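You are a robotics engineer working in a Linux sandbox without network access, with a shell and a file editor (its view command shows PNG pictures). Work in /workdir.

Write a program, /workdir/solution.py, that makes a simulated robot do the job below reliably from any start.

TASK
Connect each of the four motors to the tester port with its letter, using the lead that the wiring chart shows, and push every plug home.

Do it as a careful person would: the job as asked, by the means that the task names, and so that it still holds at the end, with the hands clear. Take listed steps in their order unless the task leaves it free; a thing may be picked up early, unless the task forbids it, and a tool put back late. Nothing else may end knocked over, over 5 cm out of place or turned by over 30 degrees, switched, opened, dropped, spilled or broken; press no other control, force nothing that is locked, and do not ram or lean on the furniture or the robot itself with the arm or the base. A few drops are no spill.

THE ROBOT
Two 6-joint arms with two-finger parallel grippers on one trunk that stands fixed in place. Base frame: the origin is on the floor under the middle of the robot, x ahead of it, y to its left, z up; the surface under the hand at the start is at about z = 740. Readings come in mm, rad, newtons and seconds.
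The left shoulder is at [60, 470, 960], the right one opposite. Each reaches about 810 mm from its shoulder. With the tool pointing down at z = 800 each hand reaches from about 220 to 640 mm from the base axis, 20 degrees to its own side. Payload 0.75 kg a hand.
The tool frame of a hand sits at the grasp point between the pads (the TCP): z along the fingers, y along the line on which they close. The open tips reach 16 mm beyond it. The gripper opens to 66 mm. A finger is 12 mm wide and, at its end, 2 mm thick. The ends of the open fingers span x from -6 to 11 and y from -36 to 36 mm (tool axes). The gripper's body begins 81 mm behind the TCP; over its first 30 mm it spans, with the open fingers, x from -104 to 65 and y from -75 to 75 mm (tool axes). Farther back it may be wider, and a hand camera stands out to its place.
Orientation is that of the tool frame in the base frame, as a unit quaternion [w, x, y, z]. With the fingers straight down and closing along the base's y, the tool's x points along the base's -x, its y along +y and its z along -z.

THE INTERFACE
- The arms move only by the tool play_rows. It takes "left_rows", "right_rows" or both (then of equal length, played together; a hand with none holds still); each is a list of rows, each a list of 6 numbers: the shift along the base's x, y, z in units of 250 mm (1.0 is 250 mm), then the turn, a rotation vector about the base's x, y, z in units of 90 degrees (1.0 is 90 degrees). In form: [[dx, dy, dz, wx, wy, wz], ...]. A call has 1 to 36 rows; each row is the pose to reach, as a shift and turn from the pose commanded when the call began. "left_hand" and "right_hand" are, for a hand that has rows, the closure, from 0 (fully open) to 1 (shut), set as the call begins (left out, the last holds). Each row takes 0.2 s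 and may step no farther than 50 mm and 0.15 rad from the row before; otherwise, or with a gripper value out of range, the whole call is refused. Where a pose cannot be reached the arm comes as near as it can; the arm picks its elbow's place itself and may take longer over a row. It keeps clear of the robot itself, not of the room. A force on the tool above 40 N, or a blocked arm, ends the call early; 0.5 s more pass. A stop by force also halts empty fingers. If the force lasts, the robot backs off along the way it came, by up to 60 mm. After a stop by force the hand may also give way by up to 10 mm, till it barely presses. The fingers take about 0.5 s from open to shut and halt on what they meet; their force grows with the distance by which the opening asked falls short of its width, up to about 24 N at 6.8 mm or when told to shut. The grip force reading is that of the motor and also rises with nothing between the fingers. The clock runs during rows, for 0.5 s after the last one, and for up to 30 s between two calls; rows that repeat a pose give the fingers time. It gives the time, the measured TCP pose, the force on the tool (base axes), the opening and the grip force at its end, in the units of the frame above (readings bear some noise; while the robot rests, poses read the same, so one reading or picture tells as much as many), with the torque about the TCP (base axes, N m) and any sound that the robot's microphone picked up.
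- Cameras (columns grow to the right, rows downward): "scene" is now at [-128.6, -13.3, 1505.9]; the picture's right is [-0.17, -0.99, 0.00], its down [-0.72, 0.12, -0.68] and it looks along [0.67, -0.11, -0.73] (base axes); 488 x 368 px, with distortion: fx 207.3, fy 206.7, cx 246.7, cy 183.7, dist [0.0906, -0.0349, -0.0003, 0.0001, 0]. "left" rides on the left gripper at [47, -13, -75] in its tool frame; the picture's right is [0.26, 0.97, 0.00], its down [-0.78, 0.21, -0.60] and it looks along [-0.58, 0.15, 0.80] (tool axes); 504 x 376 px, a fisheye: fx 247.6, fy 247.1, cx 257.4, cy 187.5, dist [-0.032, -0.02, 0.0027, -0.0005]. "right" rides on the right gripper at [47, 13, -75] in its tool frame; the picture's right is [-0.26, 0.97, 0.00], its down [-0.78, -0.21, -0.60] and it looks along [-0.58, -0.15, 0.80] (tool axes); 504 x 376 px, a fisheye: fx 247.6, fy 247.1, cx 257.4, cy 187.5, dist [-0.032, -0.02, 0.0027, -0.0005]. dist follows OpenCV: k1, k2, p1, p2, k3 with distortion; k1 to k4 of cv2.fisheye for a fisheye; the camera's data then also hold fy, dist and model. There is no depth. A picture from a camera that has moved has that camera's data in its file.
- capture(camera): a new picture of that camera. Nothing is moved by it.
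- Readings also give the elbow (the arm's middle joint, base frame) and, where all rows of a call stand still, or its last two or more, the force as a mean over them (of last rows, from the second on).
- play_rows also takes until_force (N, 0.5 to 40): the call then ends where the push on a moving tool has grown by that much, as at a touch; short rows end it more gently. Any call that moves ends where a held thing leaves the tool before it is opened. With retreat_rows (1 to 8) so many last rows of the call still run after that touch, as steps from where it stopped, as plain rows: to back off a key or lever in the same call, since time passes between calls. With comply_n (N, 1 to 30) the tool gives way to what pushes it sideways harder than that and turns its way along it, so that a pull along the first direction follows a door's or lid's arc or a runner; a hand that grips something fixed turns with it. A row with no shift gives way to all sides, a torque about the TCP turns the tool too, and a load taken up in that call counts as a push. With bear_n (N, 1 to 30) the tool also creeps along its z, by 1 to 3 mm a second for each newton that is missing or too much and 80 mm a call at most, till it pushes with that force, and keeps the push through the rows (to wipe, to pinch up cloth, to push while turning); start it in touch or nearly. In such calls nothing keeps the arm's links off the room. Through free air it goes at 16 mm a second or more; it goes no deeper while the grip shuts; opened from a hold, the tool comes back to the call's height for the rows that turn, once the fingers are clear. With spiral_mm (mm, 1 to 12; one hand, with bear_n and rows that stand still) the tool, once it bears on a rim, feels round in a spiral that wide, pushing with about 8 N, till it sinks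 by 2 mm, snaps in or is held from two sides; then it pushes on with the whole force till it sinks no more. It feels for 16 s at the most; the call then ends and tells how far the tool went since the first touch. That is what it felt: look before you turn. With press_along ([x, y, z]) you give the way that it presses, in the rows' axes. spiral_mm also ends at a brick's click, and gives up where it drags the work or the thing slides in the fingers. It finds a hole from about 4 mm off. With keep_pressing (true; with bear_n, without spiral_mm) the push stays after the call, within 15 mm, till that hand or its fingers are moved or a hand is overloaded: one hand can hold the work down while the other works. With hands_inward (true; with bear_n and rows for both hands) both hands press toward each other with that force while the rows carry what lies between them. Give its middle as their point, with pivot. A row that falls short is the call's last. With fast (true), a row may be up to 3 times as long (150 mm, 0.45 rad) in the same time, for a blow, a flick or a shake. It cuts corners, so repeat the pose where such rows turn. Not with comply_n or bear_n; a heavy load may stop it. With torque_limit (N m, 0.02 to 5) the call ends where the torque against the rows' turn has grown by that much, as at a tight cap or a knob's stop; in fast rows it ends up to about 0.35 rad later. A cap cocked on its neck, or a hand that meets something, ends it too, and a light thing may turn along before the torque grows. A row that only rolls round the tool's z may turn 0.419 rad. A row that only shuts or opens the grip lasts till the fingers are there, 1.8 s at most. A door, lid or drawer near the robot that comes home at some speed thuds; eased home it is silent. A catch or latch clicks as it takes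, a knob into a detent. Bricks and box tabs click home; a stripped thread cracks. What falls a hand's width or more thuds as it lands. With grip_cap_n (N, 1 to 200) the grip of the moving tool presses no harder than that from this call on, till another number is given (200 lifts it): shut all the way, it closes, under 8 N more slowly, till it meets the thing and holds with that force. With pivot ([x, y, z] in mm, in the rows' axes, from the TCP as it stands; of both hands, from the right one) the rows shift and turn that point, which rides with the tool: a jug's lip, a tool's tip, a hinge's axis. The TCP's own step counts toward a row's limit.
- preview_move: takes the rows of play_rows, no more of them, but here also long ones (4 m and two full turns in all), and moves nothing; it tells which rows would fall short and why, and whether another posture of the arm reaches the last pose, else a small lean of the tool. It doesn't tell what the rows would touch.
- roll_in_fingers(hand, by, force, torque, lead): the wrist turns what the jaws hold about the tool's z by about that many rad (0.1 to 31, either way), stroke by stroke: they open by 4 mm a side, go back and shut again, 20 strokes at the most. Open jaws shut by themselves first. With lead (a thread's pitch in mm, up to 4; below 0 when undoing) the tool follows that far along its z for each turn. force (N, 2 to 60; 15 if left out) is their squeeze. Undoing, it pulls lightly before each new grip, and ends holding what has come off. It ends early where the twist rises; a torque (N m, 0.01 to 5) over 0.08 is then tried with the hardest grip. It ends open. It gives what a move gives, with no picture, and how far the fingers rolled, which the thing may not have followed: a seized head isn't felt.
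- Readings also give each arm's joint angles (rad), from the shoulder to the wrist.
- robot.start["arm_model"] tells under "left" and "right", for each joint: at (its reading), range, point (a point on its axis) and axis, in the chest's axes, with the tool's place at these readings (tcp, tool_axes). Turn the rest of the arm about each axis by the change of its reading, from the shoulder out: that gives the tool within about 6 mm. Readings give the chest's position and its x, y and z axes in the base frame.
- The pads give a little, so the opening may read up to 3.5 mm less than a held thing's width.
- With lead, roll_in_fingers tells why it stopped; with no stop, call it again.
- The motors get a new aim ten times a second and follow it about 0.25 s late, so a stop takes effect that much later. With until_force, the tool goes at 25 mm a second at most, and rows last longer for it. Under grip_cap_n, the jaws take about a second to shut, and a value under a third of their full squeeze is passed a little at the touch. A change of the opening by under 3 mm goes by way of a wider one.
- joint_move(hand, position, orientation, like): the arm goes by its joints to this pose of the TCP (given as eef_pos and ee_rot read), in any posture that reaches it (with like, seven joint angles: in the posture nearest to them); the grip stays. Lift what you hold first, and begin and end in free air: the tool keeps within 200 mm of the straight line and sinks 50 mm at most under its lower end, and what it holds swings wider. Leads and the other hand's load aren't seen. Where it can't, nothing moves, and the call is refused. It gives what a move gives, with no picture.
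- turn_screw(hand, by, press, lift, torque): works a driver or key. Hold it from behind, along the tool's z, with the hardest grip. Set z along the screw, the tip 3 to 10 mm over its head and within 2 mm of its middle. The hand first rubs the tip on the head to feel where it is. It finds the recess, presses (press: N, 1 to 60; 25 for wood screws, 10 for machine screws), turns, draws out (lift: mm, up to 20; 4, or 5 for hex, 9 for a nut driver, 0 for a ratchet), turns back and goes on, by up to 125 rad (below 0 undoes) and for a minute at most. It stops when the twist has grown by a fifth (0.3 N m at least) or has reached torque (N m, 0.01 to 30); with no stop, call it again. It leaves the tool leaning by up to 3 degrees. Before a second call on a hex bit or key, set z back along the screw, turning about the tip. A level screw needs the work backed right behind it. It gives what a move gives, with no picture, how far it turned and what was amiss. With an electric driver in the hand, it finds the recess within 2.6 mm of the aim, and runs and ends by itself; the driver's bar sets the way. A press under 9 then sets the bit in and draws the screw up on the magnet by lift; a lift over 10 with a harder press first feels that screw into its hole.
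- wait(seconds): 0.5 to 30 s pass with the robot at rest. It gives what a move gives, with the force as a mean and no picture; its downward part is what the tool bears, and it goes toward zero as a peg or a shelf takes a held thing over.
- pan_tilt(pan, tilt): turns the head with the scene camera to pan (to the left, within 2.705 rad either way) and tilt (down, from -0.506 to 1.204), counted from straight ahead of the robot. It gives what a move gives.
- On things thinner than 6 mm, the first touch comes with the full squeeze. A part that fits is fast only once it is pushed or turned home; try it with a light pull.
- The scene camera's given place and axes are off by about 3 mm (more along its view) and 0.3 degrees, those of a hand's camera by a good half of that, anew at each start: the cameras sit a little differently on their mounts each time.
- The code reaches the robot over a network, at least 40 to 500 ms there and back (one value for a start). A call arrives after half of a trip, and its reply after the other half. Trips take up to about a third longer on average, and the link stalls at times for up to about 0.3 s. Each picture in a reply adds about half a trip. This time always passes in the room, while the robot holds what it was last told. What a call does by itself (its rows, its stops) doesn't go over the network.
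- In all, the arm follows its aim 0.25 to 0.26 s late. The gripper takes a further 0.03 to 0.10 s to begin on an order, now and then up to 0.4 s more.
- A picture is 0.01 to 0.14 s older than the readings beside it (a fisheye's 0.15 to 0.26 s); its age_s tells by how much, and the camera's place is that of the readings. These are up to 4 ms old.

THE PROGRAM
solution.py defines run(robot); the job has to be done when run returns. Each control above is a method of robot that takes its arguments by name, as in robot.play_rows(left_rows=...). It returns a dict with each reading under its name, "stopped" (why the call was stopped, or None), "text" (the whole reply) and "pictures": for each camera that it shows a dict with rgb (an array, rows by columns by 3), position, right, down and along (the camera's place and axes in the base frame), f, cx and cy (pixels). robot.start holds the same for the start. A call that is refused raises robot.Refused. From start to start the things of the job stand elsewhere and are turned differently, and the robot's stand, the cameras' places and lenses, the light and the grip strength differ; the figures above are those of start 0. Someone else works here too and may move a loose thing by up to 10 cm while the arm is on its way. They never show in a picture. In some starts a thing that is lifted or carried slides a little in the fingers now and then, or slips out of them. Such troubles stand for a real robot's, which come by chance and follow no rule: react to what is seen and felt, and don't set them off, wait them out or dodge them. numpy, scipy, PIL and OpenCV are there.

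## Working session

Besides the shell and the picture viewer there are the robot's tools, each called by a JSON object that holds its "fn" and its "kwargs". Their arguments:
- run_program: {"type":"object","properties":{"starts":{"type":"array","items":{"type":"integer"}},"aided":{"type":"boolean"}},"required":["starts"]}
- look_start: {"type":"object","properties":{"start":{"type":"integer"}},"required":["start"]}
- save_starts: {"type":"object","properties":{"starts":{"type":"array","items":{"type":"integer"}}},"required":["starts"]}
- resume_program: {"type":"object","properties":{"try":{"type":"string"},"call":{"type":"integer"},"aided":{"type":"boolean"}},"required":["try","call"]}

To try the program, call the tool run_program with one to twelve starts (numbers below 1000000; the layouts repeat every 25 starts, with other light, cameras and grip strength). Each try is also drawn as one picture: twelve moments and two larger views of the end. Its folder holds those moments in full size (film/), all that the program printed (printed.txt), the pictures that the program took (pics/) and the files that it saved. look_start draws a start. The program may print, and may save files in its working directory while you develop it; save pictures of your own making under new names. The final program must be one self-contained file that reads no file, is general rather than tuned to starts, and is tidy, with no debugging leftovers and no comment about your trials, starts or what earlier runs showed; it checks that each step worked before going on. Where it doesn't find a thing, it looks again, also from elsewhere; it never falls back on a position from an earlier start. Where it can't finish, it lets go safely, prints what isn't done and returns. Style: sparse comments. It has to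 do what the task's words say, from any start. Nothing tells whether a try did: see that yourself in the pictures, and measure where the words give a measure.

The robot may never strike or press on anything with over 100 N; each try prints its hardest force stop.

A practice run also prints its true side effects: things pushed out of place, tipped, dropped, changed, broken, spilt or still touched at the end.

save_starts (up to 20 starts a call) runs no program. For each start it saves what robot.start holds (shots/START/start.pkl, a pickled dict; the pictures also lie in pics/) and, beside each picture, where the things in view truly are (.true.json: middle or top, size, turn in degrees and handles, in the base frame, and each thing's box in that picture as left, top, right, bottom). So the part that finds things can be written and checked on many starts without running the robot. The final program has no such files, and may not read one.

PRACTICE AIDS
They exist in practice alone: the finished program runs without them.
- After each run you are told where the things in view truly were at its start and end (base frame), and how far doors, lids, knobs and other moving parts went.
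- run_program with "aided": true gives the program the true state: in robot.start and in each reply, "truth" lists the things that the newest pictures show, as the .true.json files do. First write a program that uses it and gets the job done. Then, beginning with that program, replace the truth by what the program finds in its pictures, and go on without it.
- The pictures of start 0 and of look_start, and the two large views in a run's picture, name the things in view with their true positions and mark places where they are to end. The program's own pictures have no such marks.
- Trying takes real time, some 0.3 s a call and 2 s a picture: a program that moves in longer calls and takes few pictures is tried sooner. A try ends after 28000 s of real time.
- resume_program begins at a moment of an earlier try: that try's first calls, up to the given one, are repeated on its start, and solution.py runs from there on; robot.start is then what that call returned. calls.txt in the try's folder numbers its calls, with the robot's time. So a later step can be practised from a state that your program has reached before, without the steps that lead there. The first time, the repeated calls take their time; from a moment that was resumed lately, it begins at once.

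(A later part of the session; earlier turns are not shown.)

```bash
cd /workdir; cat src/z_job.py
```

```text
ARCHES = [30 * Z, 70 * Z, 50 * Z - 60 * X, 110 * Z - 40 * X, 80 * Z - 130 * X, 0 * Z]
# Pushing makes the hand give way inward and downward, so it aims a little off the mouth.
AIM = {'motor': (0.3, 0.8), 'port': (0.9, 0.0)}
PROUD = 1.5


class Job:
    def __init__(self, robot):
        self.robot = robot
        self.arms = [Arm(robot, 'left'), Arm(robot, 'right')]
        self.rig = self.room = self.planner = None
        self.held = self.bench = None
        self.grasps, self.rechecked = {}, []

    def do(self):
        self.locate_rig()
        for arm in self.arms:
            self.calibrate(arm)
        if len(self.rig.letters) < len(SITES):
            raise Mishap('the letters on the motors and ports could not be read')
        self.planner = Planner(self.arms, self.room, self.read_wiring())
        idle = 0
        for _ in range(50):
            if len(self.room.seated) == len(SITES) or any(arm.heard_pop for arm in self.arms):
                if self.inspect() and len(self.room.seated) == len(SITES):
                    return
                continue
            bench = self.survey(idle)
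            step = next((step for step in self.planner.steps(bench) if self.permitted(step)), None)
            idle = 0 if step else idle + 1
            if step:
                self.attempt(step)
            elif idle > 4:
                raise Mishap('no remaining plug can be found or reached')
        raise Mishap('too many tries have failed')

    def name(self, site):
        return f'{site.kind} {self.rig.letters[site]}'

    def route(self, arm, goal, flipped=False):
        load = self.held[1] if self.held else None

        def clearance(tool):
            return self.room.clearance(tool, arm.opening, load) if self.room else 99
        wanted, options = min(25, clearance(arm.pose) - 1, clearance(goal) - 1), []
        for arch in ARCHES:
            path = arm.sweep(goal, arch, flipped)
            if min(arm.chain.margin(q, flipped != arm.flipped) for q in path) > min(0.03, arm.chain.margin(arm.q)):
                options.append((min(clearance(arm.tool_at(q)) for q in path), path))
                if options[-1][0] >= wanted:
                    break
        room, path = max(options, key=lambda option: option[0], default=(0, None))
        return path if path and room >= min(6, wanted) else None

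    def travel(self, arm, goal, opening=None, flipped=False):
        for _ in range(2):
            if path := self.route(arm, goal, flipped):
                with suppress(Shortfall):
                    return arm.follow(path, 22 if self.held else 36, opening)
        raise Mishap(f'there is no clear way for the {arm.side} hand')

    def park(self, arm, variant=0):
        """Lifts a hand to where it is out of the way and overlooks its half of the mat."""
        lane = self.bench.lane(self.planner.queue(self.bench)[0]) if self.bench and len(self.room.seated) < 8 else 400
        x, y, z, yaw = [(np.clip(lane, 330, 395), 240, 990, 95), (330, 280, 1030, 95), (420, 210, 990, 110)][variant % 3]
        middle = self.rig.pose.p[1] if self.rig else 0
        goal = pointing((x, arm.sign * y + 0.7 * middle, z), -arm.sign * yaw, -15)
        if norm(arm.pose.p - goal.p) > 15:
            self.travel(arm, goal, OPEN)

    def locate_rig(self):
        for arm in self.arms:
            self.park(arm)
        for variant, pan in enumerate((0, 0.25, -0.25)):
            for arm in self.arms:
                self.park(arm, variant)
            self.robot.pan_tilt(pan=pan, tilt=0.85)
            view = View(self.robot.capture(camera='scene')['pictures']['scene'])
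            view.balance(lattice((250, -250, TABLE), (450, 250, TABLE), 10))
            if pose := find_rig(view):
                self.rig = Rig(pose)
                self.room = Room(self.rig)
                return
        raise Mishap('the motors and the tester were not found')

    def calibrate(self, arm):
        """Shows the rig to a hand's camera from several sides, and reads the letters meanwhile."""
        fixes = 0
        for x, y, z, yaw, pitch in [(-120, 60, 135, 0, 42), (-115, 165, 105, 0, 45), (-100, 70, 120, 0, 25),
                                    (-125, 20, 140, -10, 40), (-130, 130, 130, -20, 25), (-120, 210, 100, -15, 35),
                                    (-150, 110, 150, 0, 35), (-90, 110, 110, 10, 20)]:
            goal = self.rig.pose @ pointing((x, arm.sign * y, z), arm.sign * yaw, pitch)
            if leeway(arm, goal) < 0.1:
                continue
            self.travel(arm, goal, OPEN)
            view = arm.look(self.rig)
            if arm.fix(view, self.rig, rough=fixes < 2):
                fixes += 1
                if self.rig.read(view):
                    arm.fix(view, self.rig)
            unread = arm is self.arms[-1] and len(self.rig.letters) < len(SITES)
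            if fixes >= 3 and not unread:
                break
        self.park(arm)
        if fixes < 2:
            raise Mishap(f'the {arm.side} camera does not recognise the rig')

    def read_wiring(self):
        arm, evidence = self.arms[0], {colour: np.zeros(4) for colour in LEADS}
        for x, y, z, yaw in [(-190, 140, 260, -22), (-160, 140, 270, -36), (-160, 160, 250, -10), (-220, 200, 300, -30)]:
            self.travel(arm, self.rig.pose @ pointing((x, y, z), yaw, 15), OPEN)
            for colour, scores in read_chart(arm.look(self.rig), self.rig).items():
                evidence[colour] = max(evidence[colour], scores, key=distinctness)
            if letters := assign(list(evidence.values())):
                print('chart:', ', '.join(f'{colour} lead for {letter}' for colour, letter in zip(LEADS, letters)))
                return dict(zip(LEADS, letters))
        raise Mishap('the wiring chart could not be read')

    def see(self, arm):
        view = arm.look(self.rig)
        if self.held:
            plug = arm.pose @ self.held[1].inv()
            view.hide([plug(BODY), plug(NOSE), plug(BOOT)], 5)
        arm.fix(view, self.rig)
        return view

    def survey(self, variant):
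        for arm in self.arms:
            self.park(arm, variant)
        self.bench = Bench(self.room, [self.see(arm) for arm in self.arms])
        return self.bench

    def close_up(self, place):
        """A picture from right above a place on the mat, or None."""
        for (yaw, pitch), arm in product([(90, 25), (60, 25), (120, 25), (90, 10), (30, 25)],
                                         sorted(self.arms, key=lambda arm: -arm.sign * place[1])):
            goal = pointing(place + 165 * Z, -arm.sign * yaw, pitch) @ Pose(-arm.mount.p)
            if leeway(arm, goal) > 0.1 and self.room.clearance(goal, OPEN) > 20 and self.reaches(arm, goal):
                self.travel(arm, goal, OPEN)
                view = self.see(arm)
                self.park(arm)
                return view

    def reaches(self, arm, goal, *beyond):
        """Whether the room and the robot's own body leave the hand a way there."""
        path = self.route(arm, goal)
        return bool(path) and arm.would_reach(path + [arm.joints_for(pose) for pose in beyond])

    def permitted(self, step):
        tool = step.place @ hold(*step.grasp[1:])
        return self.reaches(step.grasp.arm, hover(tool), tool.shifted(-6 * X))

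    def attempt(self, step):
        arm = step.grasp.arm
        self.planner.history.append(step)
        try:
            if not self.take(step):
                self.planner.setbacks.append(step)
                return self.lay_down(arm, self.tipped(arm, step.place if step.site else step.spot))
            if not step.site:
                return self.lay_down(arm, step.spot)
            if step.spot:
                arm.move(step.spot @ self.held[1], pace=15)
            self.insert(arm, step.site, step.place(-TRAIL * X))
            self.grasps[step.site] = arm, hold(step.grasp.tilt)
            self.make_sure(step.site)
        except Mishap as mishap:
            print(f'{step.colour} lead: {mishap}')
            self.planner.setbacks.append(step)
            self.recover(arm, step.place)

    def take(self, step):
        """Grips and lifts a plug or its cable; false if the plug turns out to have lain on its edge."""
        grasp, place = step.grasp, step.place
        arm, grip = grasp.arm, hold(*grasp[1:])
        self.travel(arm, hover(place @ grip), AJAR)
        for _ in range(3):
            view = self.see(arm)
            arm.tips_found = arm.tips_found or arm.find_tips(view)
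            expected, place = place, (locate_cable if step.by_cable else locate_plug)(view, step.colour, place)
            if place is None:
                raise Mishap('it is no longer where it was seen')
            if not self.planner.can_take(grasp, place, 0.02, 3.5):
                raise Mishap('it cannot be taken as it lies')
            if norm(place.p - expected.p) < 12 and abs(wrapped(heading(place) - heading(expected))) < 20 * DEG:
                break
            arm.move(hover(place @ grip))
        low, high = CABLE_WIDTH if step.by_cable else np.add(PLUG_WIDTH, (0, abs(grasp.lean) / 7))
        crowded = not step.by_cable and crowding(view, step.colour, place) > 15
        for rise in (3, 5) if crowded else (0, 3.5):
            arm.approach((place @ grip).shifted(rise * Z), 14 * Z, 1.5)
            arm.stay(opening=SHUT)
            width = arm.opening
            if width < high or step.by_cable:
                break
            self.let_go(arm)
        rolled = not (step.by_cable or crowded) and ROLLED_WIDTH[0] < width < ROLLED_WIDTH[1]
        if not (low < width < high or rolled):
            raise Mishap(f'the fingers closed to {width} mm')
        self.held = step.colour, hold(grasp.tilt, 0, grasp.lean / 2) if step.site else grip
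        arm.move(arm.pose.shifted(LIFT * Z), pace=12)
        return low < width < high

    def tipped(self, arm, spot):
        """A way to put down a plug that lay on its edge so that it falls flat."""
        grip, way = self.held[1], (-1) ** len(self.planner.history)
        for lean in way * np.array([45, -45, 37, -37, 25, -25]) * DEG:
            tipped = spot.shifted(5 * Z) @ Pose(0 * X, rot(X * lean))
            if leeway(arm, tipped @ grip, (tipped @ grip).shifted(LIFT * Z)) > 0.05 and self.room.clearance(tipped @ grip, AJAR) > 3:
                return tipped
        return spot

    def lay_down(self, arm, spot):
        tool = spot @ self.held[1]
        self.travel(arm, tool.shifted(LIFT * Z))
        arm.move(tool.shifted(0.5 * Z), pace=8)
        self.let_go(arm)
        arm.move(arm.pose.shifted(45 * Z), pace=15)

    def let_go(self, arm):
        arm.stay(opening=AJAR)
        self.held = None

    def study_grip(self, arm, site):
        """Measures how the plug sits in the fingers, and where the hand is."""
        colour, grip = self.held
        view = self.see(arm)
        pose, length = fit_plug(view, colour, arm.pose @ grip.inv(), (3, 2, 3, 4, 6, 3))
        if length < 40:
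            raise Mishap('the plug does not sit in the fingers as it should')
        self.held = colour, pose.inv() @ arm.pose
        if not self.planner.can_insert(arm, site, self.held[1], 0.02):
            raise Mishap('the plug has shifted too far in the fingers')
        return self.held[1]

    def insert(self, arm, site, origin):
        colour, grip = self.held
        sideways, upward = AIM[site.kind]
        mouth = self.rig.mouth(site) @ Pose((0, arm.sign * sideways, upward))
        axis = mouth.R[:, 0]
        anchor = self.planner.anchor(colour)
        origin = tail(anchor) if anchor else origin
        flipped = site.kind == 'port' and winding(arm, standoff(mouth, grip), origin) > np.pi
        self.travel(arm, standoff(mouth, grip), flipped=flipped)
        for spiral in (4, 6, 4, 7):
            grip = self.study_grip(arm, site)
            arm.move(mouth @ TOUCHING @ Pose(-8 * X) @ grip, pace=12)
            grip = self.study_grip(arm, site)
            arm.approach(mouth @ TOUCHING @ Pose(-2.5 * X) @ grip, -9 * axis, 0.4, arm.inch)
            self.push(arm, site, spiral)
            if 'snap' in arm.reply.get('heard', ''):
                self.room.seated[site] = colour
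                return self.back_off(arm)
            arm.move(arm.pose.shifted(-15 * axis), standoff(mouth, grip), pace=10)
        raise Mishap(f'the plug did not go into {self.name(site)}')

    def push(self, arm, site, spiral):
        arm.stay(bear_n=15, spiral_mm=spiral, press_along=self.rig.mouth(site).R[:, 0].tolist())

    def back_off(self, arm):
        self.let_go(arm)
        arm.move(arm.pose @ Pose(-45 * Z), pace=12)

    def make_sure(self, site):
        """With the open hand close behind a plug: pushes it home if it stands out, then leaves its cable's loop."""
        (arm, grip), colour, home = self.grasps[site], self.room.seated[site], self.rig.mouth(site) @ SEATED
        for tolerance in (PROUD, 2 * PROUD):
            out = stand_out(self.see(arm), colour, home)
            if not tolerance < out < 8:
                break
            tool = home @ Pose(-out * X) @ grip
            arm.approach(tool, -14 * tool.R[:, 2], 1.0)
            arm.stay(opening=SHUT)
            if PLUG_WIDTH[0] < arm.opening < PLUG_WIDTH[1]:
                self.push(arm, site, 2)
                arm.sync()
            self.back_off(arm)
        arm.move(arm.pose @ Pose(-55 * Z), pace=20)

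    def measure_seats(self):
        """How far each plug that was pushed home now stands out, by the view that is kindest to it."""
        out = dict.fromkeys(self.room.seated, np.inf)
        for (x, y, z, pitch), arm in product([(-150, 110, 150, 35), (-120, 190, 170, 25), (-160, 30, 140, 40)], self.arms):
            sites = [site for site in out if out[site] > PROUD and (site.index < 2) == (arm.sign > 0)]
            goal = self.rig.pose @ pointing((x, arm.sign * y, z), 0, pitch)
            if sites and leeway(arm, goal) > 0.1:
                self.travel(arm, goal, OPEN)
                view = self.see(arm)
                for site in sites:
                    out[site] = min(out[site], stand_out(view, self.room.seated[site], self.rig.mouth(site) @ SEATED))
                self.park(arm)
        return out

    def inspect(self):
        """Sees to plugs that a cable has tugged at; tells whether all were found home."""
        for arm in self.arms:
            self.park(arm)
            arm.heard_pop = False
        amiss = {site: out for site, out in self.measure_seats().items() if out > PROUD * (1 + self.rechecked.count(site))}
        for site, out in amiss.items():
            print(f'{self.room.seated[site]} lead: no longer home in {self.name(site)}')
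            if out > 8:
                del self.room.seated[site]
                continue
            self.rechecked.append(site)
            arm, grip = self.grasps[site]
            behind = self.rig.mouth(site) @ SEATED @ grip @ Pose(-45 * Z)
            try:
                self.travel(arm, behind @ Pose(-55 * Z), AJAR)
                arm.move(behind, pace=15)
                self.make_sure(site)
                self.park(arm)
            except Mishap as mishap:
                print(f'at {self.name(site)}: {mishap}')
                self.recover(arm)
        return not amiss

    def recover(self, arm, place=None):
        """Lays what the hand still holds back where it was taken, and lifts the hand clear."""
        for _ in range(3):
            try:
                if self.held and arm.opening > 0.8:
                    self.lay_down(arm, place)
                else:
                    self.let_go(arm)
                    arm.move((arm.pose @ Pose(-20 * Z)).shifted(20 * Z), pace=12)
                return self.park(arm)
            except Mishap as mishap:
                print(f'while backing out: {mishap}')
        self.held = None

    def report(self):
        seated = self.room.seated if self.room else {}
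        for site in SITES if self.planner else []:
            print(f'{self.name(site)}:', f'{seated[site]} lead' if site in seated else 'NOT connected')
        if not self.planner:
            print('no motor is connected')


def run(robot):
    job = Job(robot)
    try:
        job.do()
    except Mishap as mishap:
        print(f'stopping: {mishap}')
    for arm in job.arms:
        with suppress(Mishap):
            job.park(arm)
    job.report()
```

```bash
cd /workdir; cat src/d_plug.py src/e_arm.py
```

```text
# A plug's axes: x toward its nose, y across its width, z through its thickness.
BODY_LOW, BODY_HIGH, ROUNDING = np.array([-16.0, -8.1, -5.65]), np.array([7.0, 8.1, 5.65]), 0.5
NOSE_LOW, NOSE_HIGH = np.array([7.0, -6.2, -2.8]), np.array([15.0, 6.2, 2.8])
BOOT_LOW, BOOT_HIGH = np.array([-23.5, -3.0, -3.0]), np.array([-16.0, 3.0, 3.0])
BODY = corners(BODY_LOW, BODY_HIGH)
NOSE, BOOT = corners(NOSE_LOW, NOSE_HIGH), corners(BOOT_LOW, BOOT_HIGH)
STUB = corners((-36, -1.6, -2.6), (-24, 1.6, 0.6))
SEATED, TOUCHING = Pose(-8.0 * X), Pose(-15.0 * X)


def lying(place, heading, on_edge=False):
    R = rot(Z * heading) @ rot(X * np.pi / 2 * on_edge)
    return Pose((place[0], place[1], TABLE + (8.5 if on_edge else 6.0)), R)


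def crosses(eye, points, low, high):
    """Whether the sight lines from the eye to the points pass through a box."""
    d = points - eye + 1e-9
    a, b = (low - eye) / d, (high - eye) / d
    enter, leave = np.minimum(a, b).max(-1), np.maximum(a, b).min(-1)
    return (enter < leave) & (enter < 1) & (leave > 0)


def sketch(view, pose, low, high):
    """Blurred silhouettes of a plug's body, lead, nose and boot in a box of the picture."""
    size = tuple(int(v) for v in high - low)
    labels = np.zeros((size[1] * 3, size[0] * 3), np.uint8)
    parts = sorted(enumerate((BODY, STUB, NOSE, BOOT), 1),
                   key=lambda part: -norm(pose(part[1].mean(0)) - view.pose.p))
    for label, points in parts:
        uv = (view.project(pose(points)) - low) * 3 + 1
        cv2.fillConvexPoly(labels, cv2.convexHull(np.int32(np.clip(uv, -3000, 3000) * 8)), label, shift=3)
    layers = np.dstack([labels == i for i in (1, 2, 3, 4)]).astype(np.float32)
    return cv2.GaussianBlur(cv2.resize(layers, size, interpolation=cv2.INTER_AREA), (0, 0), 1.1)


def match_plug(view, colour, pose, slack):
    """Slides a plug of this pose by up to slack mm over the picture: best score and shift."""
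    scale = view.f[0] / norm(pose.p - view.pose.p)
    uv = view.project(pose(np.vstack([NOSE, BODY, STUB])))
    rim, reach = int(2 + 4 * scale), int(1 + slack * scale)
    low, high = uv.min(0).astype(int) - rim - 1, uv.max(0).astype(int) + rim + 3
    if max(high - low) > 350:
        return 0.0, np.zeros(2)
    shrink = max(1, int(scale))
    layers = sketch(view, pose, low, high)
    solid = np.uint8(layers[..., [0, 2, 3]].sum(2) > 0.3)
    window = np.maximum(cv2.dilate(solid, np.ones((2 * rim + 1,) * 2)), layers[..., 1] > 0.1)
    shape = layers[..., 0] + 0.8 * layers[..., 1]
    seen, share, light = (cut(image, low - reach, high + reach) for image in
                          (view.clear, view.share(colour), view.rgb.min(2) / view.white.min()))

    def slide(image, kernel):
        return cv2.matchTemplate(image[::shrink, ::shrink], np.float32(kernel[::shrink, ::shrink]), cv2.TM_CCORR)
    share, area = share * seen, (shape[::shrink, ::shrink] ** 2).sum()
    expected = 0.8 * slide(seen, shape ** 2) + 0.2 * area
    score = 2 * slide(share, shape) / (expected + slide(share * share, window) + 1e-6)
    nose, boot = ((slide(np.minimum(light, 1.3) * seen, layers[..., i]) + 1.5) / (slide(seen, layers[..., i]) + 2)
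                  for i in (2, 3))
    score *= 0.85 + 0.15 * np.clip(1.5 * (nose - boot), -1, 1)
    _, best, _, at = cv2.minMaxLoc(score)
    return best, np.array(at) * shrink - reach


def find_plugs(view, colour, low, high, edgewise=False):
    """Plugs of a colour that lie on the bench within a rectangle: (score, pose), best first."""
    pitch = 2.0
    xs, ys = (np.arange(a - 30, b + 30, pitch) for a, b in zip(low, high))
    grid = np.dstack([*np.meshgrid(xs, ys), np.full((len(ys), len(xs)), TABLE + 7)])
    top = view.sample(view.share(colour) * view.clear, view.project(grid))
    blob = cv2.GaussianBlur(top, (0, 0), 5 / pitch) - cv2.GaussianBlur(top, (0, 0), 22 / pitch)
    blob *= (grid[..., :2] >= low).all(2) & (grid[..., :2] <= high).all(2)
    peaks = np.argwhere((blob == cv2.dilate(blob, np.ones((11, 11)))) & (blob > 0.16))
    found = []
    for i, j in sorted(peaks, key=lambda at: -blob[tuple(at)])[:5]:
        def trial(place, heading, on_edge, slack):
            pose = lying(place, heading, on_edge) @ Pose(4.5 * X)
            score, shift = match_plug(view, colour, pose, slack)
            middle = pose(-4.5 * X)
            return score, view.on_level(view.project(middle) + shift, middle[2]), heading, on_edge
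        best = max((trial(grid[i, j], h * DEG, False, 9) for h in range(0, 360, 15)), key=lambda t: t[0])
        score, place, heading, on_edge = max(
            (trial(best[1], best[2] + h * DEG, e, 4) for h in range(-12, 13, 4) for e in range(1 + edgewise)),
            key=lambda t: t[0])
        pose = lying(place, heading, on_edge) @ Pose(4.5 * X)
        found.append((score, pose))
    found.sort(key=lambda f: -f[0])
    return [f for n, f in enumerate(found) if all(norm(f[1].p - g[1].p) > 16 for g in found[:n])]


def outline(eye):
    """Points on the outline of a plug's body as seen from the eye, and their outward normals."""
    low, high = BODY_LOW + ROUNDING, BODY_HIGH - ROUNDING
    points, normals = [], []
    for k in range(3):
        i, j = (k + 1) % 3, (k + 2) % 3
        for a, sa in ((low[i], -1), (high[i], 1)):
            for b, sb in ((low[j], -1), (high[j], 1)):
                if (sa * (eye[i] - a) > 0) != (sb * (eye[j] - b) > 0):
                    p = np.zeros((int(high[k] - low[k]) - 1, 3))
                    p[:, i], p[:, j], p[:, k] = a, b, np.linspace(low[k] + 1, high[k] - 1, len(p))
                    n = unit(np.cross(np.eye(3)[k], p[0] - eye))
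                    n *= np.sign(n[i] * sa + n[j] * sb)
                    points.append(p + ROUNDING * n)
                    normals.append(np.tile(n, (len(p), 1)))
    points, normals = np.vstack(points), np.vstack(normals)
    hidden = (crosses(eye, points, NOSE_LOW - [-1, 1, 1], NOSE_HIGH + 1)
              | crosses(eye, points, BOOT_LOW - [15, 1, 1], BOOT_HIGH + [-1, 1, 1]))
    return points[~hidden], normals[~hidden]


def fit_plug(view, colour, prior, spread, start=None, reaches=(7, 4, 3)):
    """Fits a plug's outline; spread is the prior's uncertainty in the plug's axes (mm, degrees).

    Returns the pose and the length of outline, in mm, that agrees with it."""
    tint, share = view.tint(colour), view.share(colour)
    covariance = np.diag(np.r_[spread[:3], np.multiply(spread[3:], DEG)] ** 2)
    x = (prior.inv() @ (start or prior)).minus(Pose((0, 0, 0)))

    def placed(x):
        return prior @ Pose(x[:3], rot(x[3:]))
    for reach in reaches:
        pose = placed(x)
        points, normals = outline(pose.inv()(view.pose.p))
        uv = view.project(pose(points))
        out = view.project(pose(points + 0.3 * normals)) - uv
        out /= np.linalg.norm(out, axis=1, keepdims=True)
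        steps = np.arange(-reach - 2, reach + 2.1, 0.5)
        line = uv[:, None] + steps[:, None] * out[:, None]
        side = out[:, None, ::-1] * [1, -1]
        profile = sum(view.sample(tint, line + s * side) for s in (-1, 0, 1)) / 3
        drop = cv2.GaussianBlur(profile[:, :-4] - profile[:, 4:], (5, 1), 1.2)
        member = view.sample(share, line)
        leaves = cv2.dilate(member[:, :-4] - member[:, 4:], np.ones((1, 7))) > 0.2
        at = np.clip((drop * leaves).argmax(1), 1, drop.shape[1] - 2)
        row = np.arange(len(at))
        a, b, c = (drop[row, at + d] for d in (-1, 0, 1))
        good = (b > 0.03) & (b >= a) & (b >= c) & leaves[row, at]
        for d in (-3, 3):
            good &= view.sample(view.open, line[row, at + 2] + d * out) > 0.99
        if good.sum() < 12:
            return pose, 0
        edge = uv + out * (steps[at + 2] + 0.25 * (a - c) / np.minimum(a - 2 * b + c, -1e-6))[:, None]
        points, edge, out = points[good], edge[good], out[good]

        def misses(x):
            return ((view.project(placed(x)(points)) - edge) * out).sum(1, keepdims=True) / 0.6
        x, _ = robust_fit(misses, x, covariance, 1.0)
    return placed(x), int((np.abs(misses(x)) < 1.5).sum())


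# Sections through a finger: place along the tool's z, extent in x, extent outward from the pad.
FINGER = np.array([(16, -2, 7, 0, 2), (-29, -14, 19, 3.5, 15), (-44, -23, 20, 6, 27), (-47, -24, 26, 6, 26),
                   (-54, -26, 26, 7, 26), (-63, -19, 24, 8, 23), (-81, -22, 16, 7, 30)])
TIP = np.array([7.0, 0, 16])
DOWN = np.diag([-1.0, 1, -1])


def fingers(opening):
    """Both fingers as convex pieces, in the tool's axes."""
    sections = [corners((x0, y0, z), (x1, y1, z))[::2] + Y * opening / 2 for z, x0, x1, y0, y1 in FINGER]
    return [np.vstack(pair) * [1, side, 1] for pair in zip(sections, sections[1:]) for side in (-1, 1)]


def pointing(place, yaw=0, pitch=0):
    return Pose(place, rot(Z * yaw * DEG) @ rot(-Y * pitch * DEG) @ DOWN)


def skirting(aims):
    """The aims after the first, changed so that the wrist passes its straight position within one row."""
    def bent(q, angle):
        return np.r_[q[:4], np.copysign(max(abs(angle), 0.055), angle), q[5]]
    rows = []
    for a, b in zip(aims, aims[1:]):
        if a[4] * b[4] < 0:
            rows += [bent(a, 0.01 * a[4]), bent(a, 0.01 * b[4])]
        rows.append(bent(b, b[4]))
    return rows


class Chain:
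    """The kinematics of one arm, with its six moving joints."""
    USED = [0, 1, 3, 4, 5, 6]

    def __init__(self, start, side):
        model = start['arm_model'][side]
        chest = Pose(start['chest position'], np.transpose(start['chest axes']))
        self.home = np.array(model['at'])[self.USED]
        self.limits = np.array(model['range'])[self.USED]
        self.points = chest(np.array(model['point'])[self.USED])
        self.axes = np.array([unit(chest.R @ a) for a in np.array(model['axis'])[self.USED]])
        self.tool = chest @ Pose(model['tcp'], squared_up(np.transpose(model['tool_axes'])))
        self.wrist = self.tool.inv()(self.points[4])

    def forward(self, q):
        pose = Pose((0, 0, 0))
        for axis, point, turn in zip(self.axes, self.points, q - self.home):
            R = rot(axis * turn)
            pose = pose @ Pose(point - R @ point, R)
        return pose @ self.tool

    def levers(self, q, point):
        """How each joint moves a point of the tool, in mm per rad."""
        here = self.forward(q)(point)
        return np.array([self.forward(q + 1e-4 * d)(point) - here for d in np.eye(6)]) / 1e-4

    def inverse(self, pose, flipped=False):
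        a, (shoulder, elbow, wrist) = self.axes, self.points[[1, 2, 4]]
        upper, fore, goal = elbow - shoulder, wrist - elbow, pose(self.wrist) - shoulder
        bend = (goal @ goal - upper @ upper - fore @ fore) / (2 * norm(upper) * norm(fore))
        now = angle_about(a[2], upper, fore)
        d0 = angle_about(a[0], wrist - shoulder, goal)
        d2 = np.sign(now) * np.arccos(np.clip(bend, -1, 1)) - now
        R0, R2 = rot(a[0] * d0), rot(a[2] * d2)
        d1 = angle_about(a[1], upper + R2 @ fore, R0.T @ goal)
        rest = (R0 @ rot(a[1] * d1) @ R2).T @ pose.R @ self.tool.R.T
        now = angle_about(a[4], a[3], a[5])
        d4 = np.sign(-now if flipped else now) * np.arccos(np.clip(a[3] @ rest @ a[5], -1, 1)) - now
        R4 = rot(a[4] * d4)
        d3 = angle_about(a[3], R4 @ a[5], rest @ a[5])
        d5 = angle_about(a[5], a[4], (rot(a[3] * d3) @ R4).T @ rest @ a[4])
        return (self.home + [d0, d1, d2, d3, d4, d5] + np.pi) % (2 * np.pi) - np.pi

    def margin(self, q, flipping=False):
        """The least room left to a joint limit, a straight elbow or a straight wrist (rad)."""
        room = np.minimum(q - self.limits[:, 0], self.limits[:, 1] - q).min()
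        return min(room, q[2] - 0.35, abs(q[4]) - 0.15 + flipping)


class Arm:
    # Unknowns that pictures of the rig reveal: joint offsets, base shift, camera shift and turn.
    DOUBT = np.r_[0.015, 0.02, 0.025, 0.05, 0.05, 0.05, 10, 10, 4, [1.6] * 3, [0.004] * 3]
    FRICTION = np.array([0.0024, 0.003, 0.005, 0.0025, 0.004, 0.002])
    WEIGHT = np.array([0, 4.1e-5, 2.7e-5, 7e-5, 5e-5, 0])

    def __init__(self, robot, side):
        self.robot, self.side = robot, side
        self.sign = 1 if side == 'left' else -1
        self.chain = Chain(robot.start, side)
        self.error, self.doubt = np.zeros(15), np.diag(self.DOUBT ** 2)
        self.heard_pop = False
        self.note(robot.start)
        self.commanded, self.aim, self.fixed_at = None, self.q, self.q
        self.white, self.tips_found = None, False
        self.mount = self.read.inv() @ View(robot.start['pictures'][side]).read

    def note(self, reply):
        w, x, y, z = reply[self.side + '_ee_rot']
        self.read = Pose(reply[self.side + '_eef_pos'], Rotation.from_quat([x, y, z, w]).as_matrix())
        self.flipped = reply[self.side + '_joint angles'][5] < 0
        self.q = self.chain.inverse(self.read, self.flipped)
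        self.force = np.array(reply[self.side + '_contact_force'], float)
        self.opening = reply[self.side + '_opening']
        self.reply = reply
        self.heard_pop |= 'pop' in reply.get('heard', '')

    def tool_at(self, q, error=None):
        error = self.error if error is None else error
        return self.chain.forward(q + error[:6]).shifted(error[6:9])

    def camera_at(self, q, error=None):
        error = self.error if error is None else error
        return self.tool_at(q, error) @ self.mount.nudged(error[9:])

    @property
    def pose(self):
        return self.tool_at(self.q)

    def joints_for(self, pose, flipped=False):
        return self.chain.inverse(pose.shifted(-self.error[6:9]), flipped) - self.error[:6]

    def look(self, rig):
        view = View(self.robot.capture(camera=self.side)['pictures'][self.side])
        self.read = view.read @ self.mount.inv()
        self.q = self.chain.inverse(self.read, self.flipped)
        view.pose = self.camera_at(self.q)
        view.hide([self.pose(piece) for piece in fingers(self.opening)])
        if not view.balance(rig.mat) and self.white is not None:
            view.white = self.white
        self.white = view.white
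        return view

    def find_tips(self, view):
        """Corrects the camera's place on the hand by where the fingertips appear."""
        eye = self.mount.nudged(self.error[9:])
        shape = cv2.GaussianBlur(1 - np.float32(view.silhouette(fingers(self.opening), pose=eye)), (0, 0), 1.2)
        rim = cv2.GaussianBlur(shape * (1 - shape), (0, 0), 1.5) > 0.01
        tips, seen = [], []
        for tip in (TIP + Y * self.opening / 2, TIP - Y * self.opening / 2):
            uv = view.project(tip, eye)
            low, high = np.int32(uv) - 24, np.int32(uv) + 24
            scores = correlate(np.sqrt(cut(view.grey, low - 14, high + 14)) * 20, cut(shape, low, high),
                               cut(rim, low, high) > 0)
            if best := summit(scores, 0.85):
                tips.append(tip)
                seen.append(uv + best[0])
        if len(tips) < 2:
            return False

        def misses(change):
            return (view.project(tips, self.mount.nudged((self.error + change)[9:])) - seen) / 0.5
        change, self.doubt = robust_fit(misses, np.zeros(15), self.doubt)
        self.error = self.error + change
        view.pose = self.camera_at(self.q)
        return True

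    def fix(self, view, rig, rough=False):
        """Corrects the arm's model, and with it the view's pose, by the rig's marks."""
        travel = np.abs(self.q - self.fixed_at)
        doubt = self.doubt + np.diag(np.r_[0.002 ** 2 + 0.008 ** 2 * np.minimum(travel, 1), np.zeros(9)])
        change, seen = np.zeros(15), []
        for reach, least in ((None, None), (4, 0.8), (2, 0.87)):
            if reach is None:
                seen = rig.search(view, *((45, (-6, -3, 0, 3, 6)) if rough else (12, (0,))))
            else:
                seen = rig.sightings(view, reach, least)
            if len(seen) < (3 + (reach is None) if rough else 1):
                view.pose = self.camera_at(self.q)
                return []
            points = np.array([mark.pose.p for mark, _, _ in seen])
            uv, sigma = np.array([s[1] for s in seen]), np.array([[s[2]] for s in seen])

            def misses(change):
                return (view.project(points, self.camera_at(self.q, self.error + change)) - uv) / sigma
            change, left = robust_fit(misses, change, doubt)
            view.pose = self.camera_at(self.q, self.error + change)
        agreeing = [s[0] for s, miss in zip(seen, misses(change)) if norm(miss) < 4]
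        self.error, self.doubt, self.fixed_at = self.error + change, left, self.q
        return agreeing

    def lead(self, q, way=0):
        """How far each joint has to be aimed off its goal, against weight and friction."""
        sag = self.WEIGHT * self.chain.levers(q, (0, 0, -100))[:, 2]
        return sag + way * (self.FRICTION + 0.6 * np.abs(sag))

    def hop(self, q, way=0):
        """Goes by the joints; this also sets the commanded pose, which rows count from, to a known one."""
        self.aim = q + self.lead(q, way)
        self.commanded = self.chain.forward(self.aim)
        x, y, z, w = Rotation.from_matrix(self.commanded.R).as_quat()
        self.note(self.robot.joint_move(hand=self.side, position=self.commanded.p.tolist(), orientation=[w, x, y, z],
                                        like=np.insert(q, 2, 0).tolist()))

    def sync(self):
        if self.commanded is None:
            with suppress(self.robot.Refused):
                self.hop(self.q)

    def rows(self, aims):
        rows = [np.zeros(6)]
        for q in aims:
            row = self.chain.forward(q).minus(self.commanded)
            if norm(row[3:] - rows[-1][3:]) > np.pi:
                row[3:] -= 2 * np.pi * unit(row[3:])
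            rows.append(row)
        return {self.side + '_rows': (np.array(rows[1:]) / np.repeat([250, np.pi / 2], 3)).tolist()}

    def send(self, rows, opening=None, **options):
        if opening is not None:
            options[self.side + '_hand'] = float(np.clip(1 - opening / 66, 0, 1))
        try:
            self.note(self.robot.play_rows(**rows, **options))
        except self.robot.Refused as refusal:
            self.commanded = None
            raise Mishap(str(refusal)) from refusal
        if self.reply['stopped'] or 'out of reach' in self.reply['text'] or 'bear_n' in options:
            self.commanded = None

    def stay(self, **options):
        self.send({self.side + '_rows': [[0] * 6] * 3}, **options)

    def play(self, aims, opening=None):
        """Plays rows that aim the joints at these angles, as far as the arm can follow them."""
        for i in range(0, len(aims), 26):
            self.send(self.rows(aims[i:i + 26]), opening)
            if self.reply['stopped']:
                raise Mishap(self.reply['stopped'])
            if not self.commanded:
                return self.sync()
            self.aim = aims[i:i + 26][-1]
            self.commanded = self.chain.forward(self.aim)

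    def would_reach(self, path):
        self.sync()
        picked = [path[i] for i in np.unique(np.linspace(0, len(path) - 1, 30).astype(int))]
        return 'would fall short' not in self.robot.preview_move(**self.rows(picked))['text']

    def spaced(self, a, b, pace):
        """Joint angles from a to b, close enough together for rows."""
        move = self.chain.forward(b).minus(self.chain.forward(a))
        count = int(max(norm(move[:3]) / pace, norm(move[3:]) / 0.11, np.abs(b - a).max() / 0.16)) + 1
        if count == 1:
            return [b]
        stops = np.linspace(a, b, count + 1)
        return [q for c, d in zip(stops, stops[1:]) for q in self.spaced(c, d, 1.15 * pace if pace < 38 else pace)]

    def follow(self, path, pace=30, opening=None):
        """Goes through joint angles."""
        self.sync()
        aims, way, last = [self.aim], np.zeros(6), self.q
        for q in [q for a, b in zip([self.q] + path, path) for q in self.spaced(a, b, pace)]:
            moving = np.abs(q - last) > 0.0007
            way, last = np.where(moving, np.sign(q - last), way), np.where(moving, q, last)
            aims += self.spaced(aims[-1], q + self.lead(q, 0.9 * way), 48)
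        self.play(skirting(aims), opening)
        if norm(self.pose.p - self.tool_at(path[-1]).p) > 25:
            self.commanded = None
            raise Shortfall(f'the {self.side} hand fell short of its goal')

    def line(self, *goals):
        """Joint angles along straight lines of the tool."""
        path, start = [], self.pose
        for goal in goals:
            move = goal.minus(start)
            count = int(max(norm(move[:3]) / 30, norm(move[3:]) / 0.1)) + 1
            path += [self.joints_for(start.nudged(move * (i + 1) / count), self.flipped) for i in range(count)]
            start = goal
        return path

    def move(self, *goals, **options):
        self.follow(self.line(*goals), **options)

    def approach(self, goal, run_up, within, step=None):
        """Comes to the goal with every joint in motion, again and again while friction leaves the tool off it."""
        q, trim = self.joints_for(goal, self.flipped), np.zeros(6)
        back = self.joints_for(goal.shifted(run_up), self.flipped) - q
        back = np.sign(back) * np.maximum(np.abs(back), self.FRICTION / within)
        for gain in (0.9, 0.6, 0.5, 0.4, 0.4, 0.3, 0.3, 0.3):
            (step or self.glide)(q + trim, back)
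            miss = norm(np.cross(goal.p - self.pose.p, unit(run_up)))
            if miss < within:
                break
            trim += gain * (q - self.q)
        return miss

    def glide(self, q, back):
        self.follow([q + back], 12)
        self.follow([q], 4)

    def inch(self, q, back):
        """Like glide, but by the joints, which is more exact than rows."""
        try:
            self.hop(q + back, np.sign(back))
            self.hop(q, -0.9 * np.sign(back))
        except self.robot.Refused:
            self.commanded = None
            self.glide(q, back)

    def sweep(self, goal, arch, flipped=False):
        """Joint angles that turn the wrist evenly while the tool follows an arch to the goal."""
        start, end, origin = self.q, self.joints_for(goal, flipped), self.pose.p
        count = int(max(norm(goal.p - origin) / 40, np.abs(end - start).max() / 0.25)) + 2
        path, bend = [], np.zeros(6)
        for t in np.arange(1, count) / count:
            point = origin + t * (goal.p - origin) + np.sin(np.pi * t) * arch
            for _ in range(4):
                q = start + t * (end - start) + bend
                J = self.chain.levers(q, (0, 0, 0))[:3]
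                bend[:3] += np.linalg.solve(J @ J.T + 900 * np.eye(3), J @ (point - self.tool_at(q).p))
            path.append(start + t * (end - start) + bend)
        return path + [end]
```

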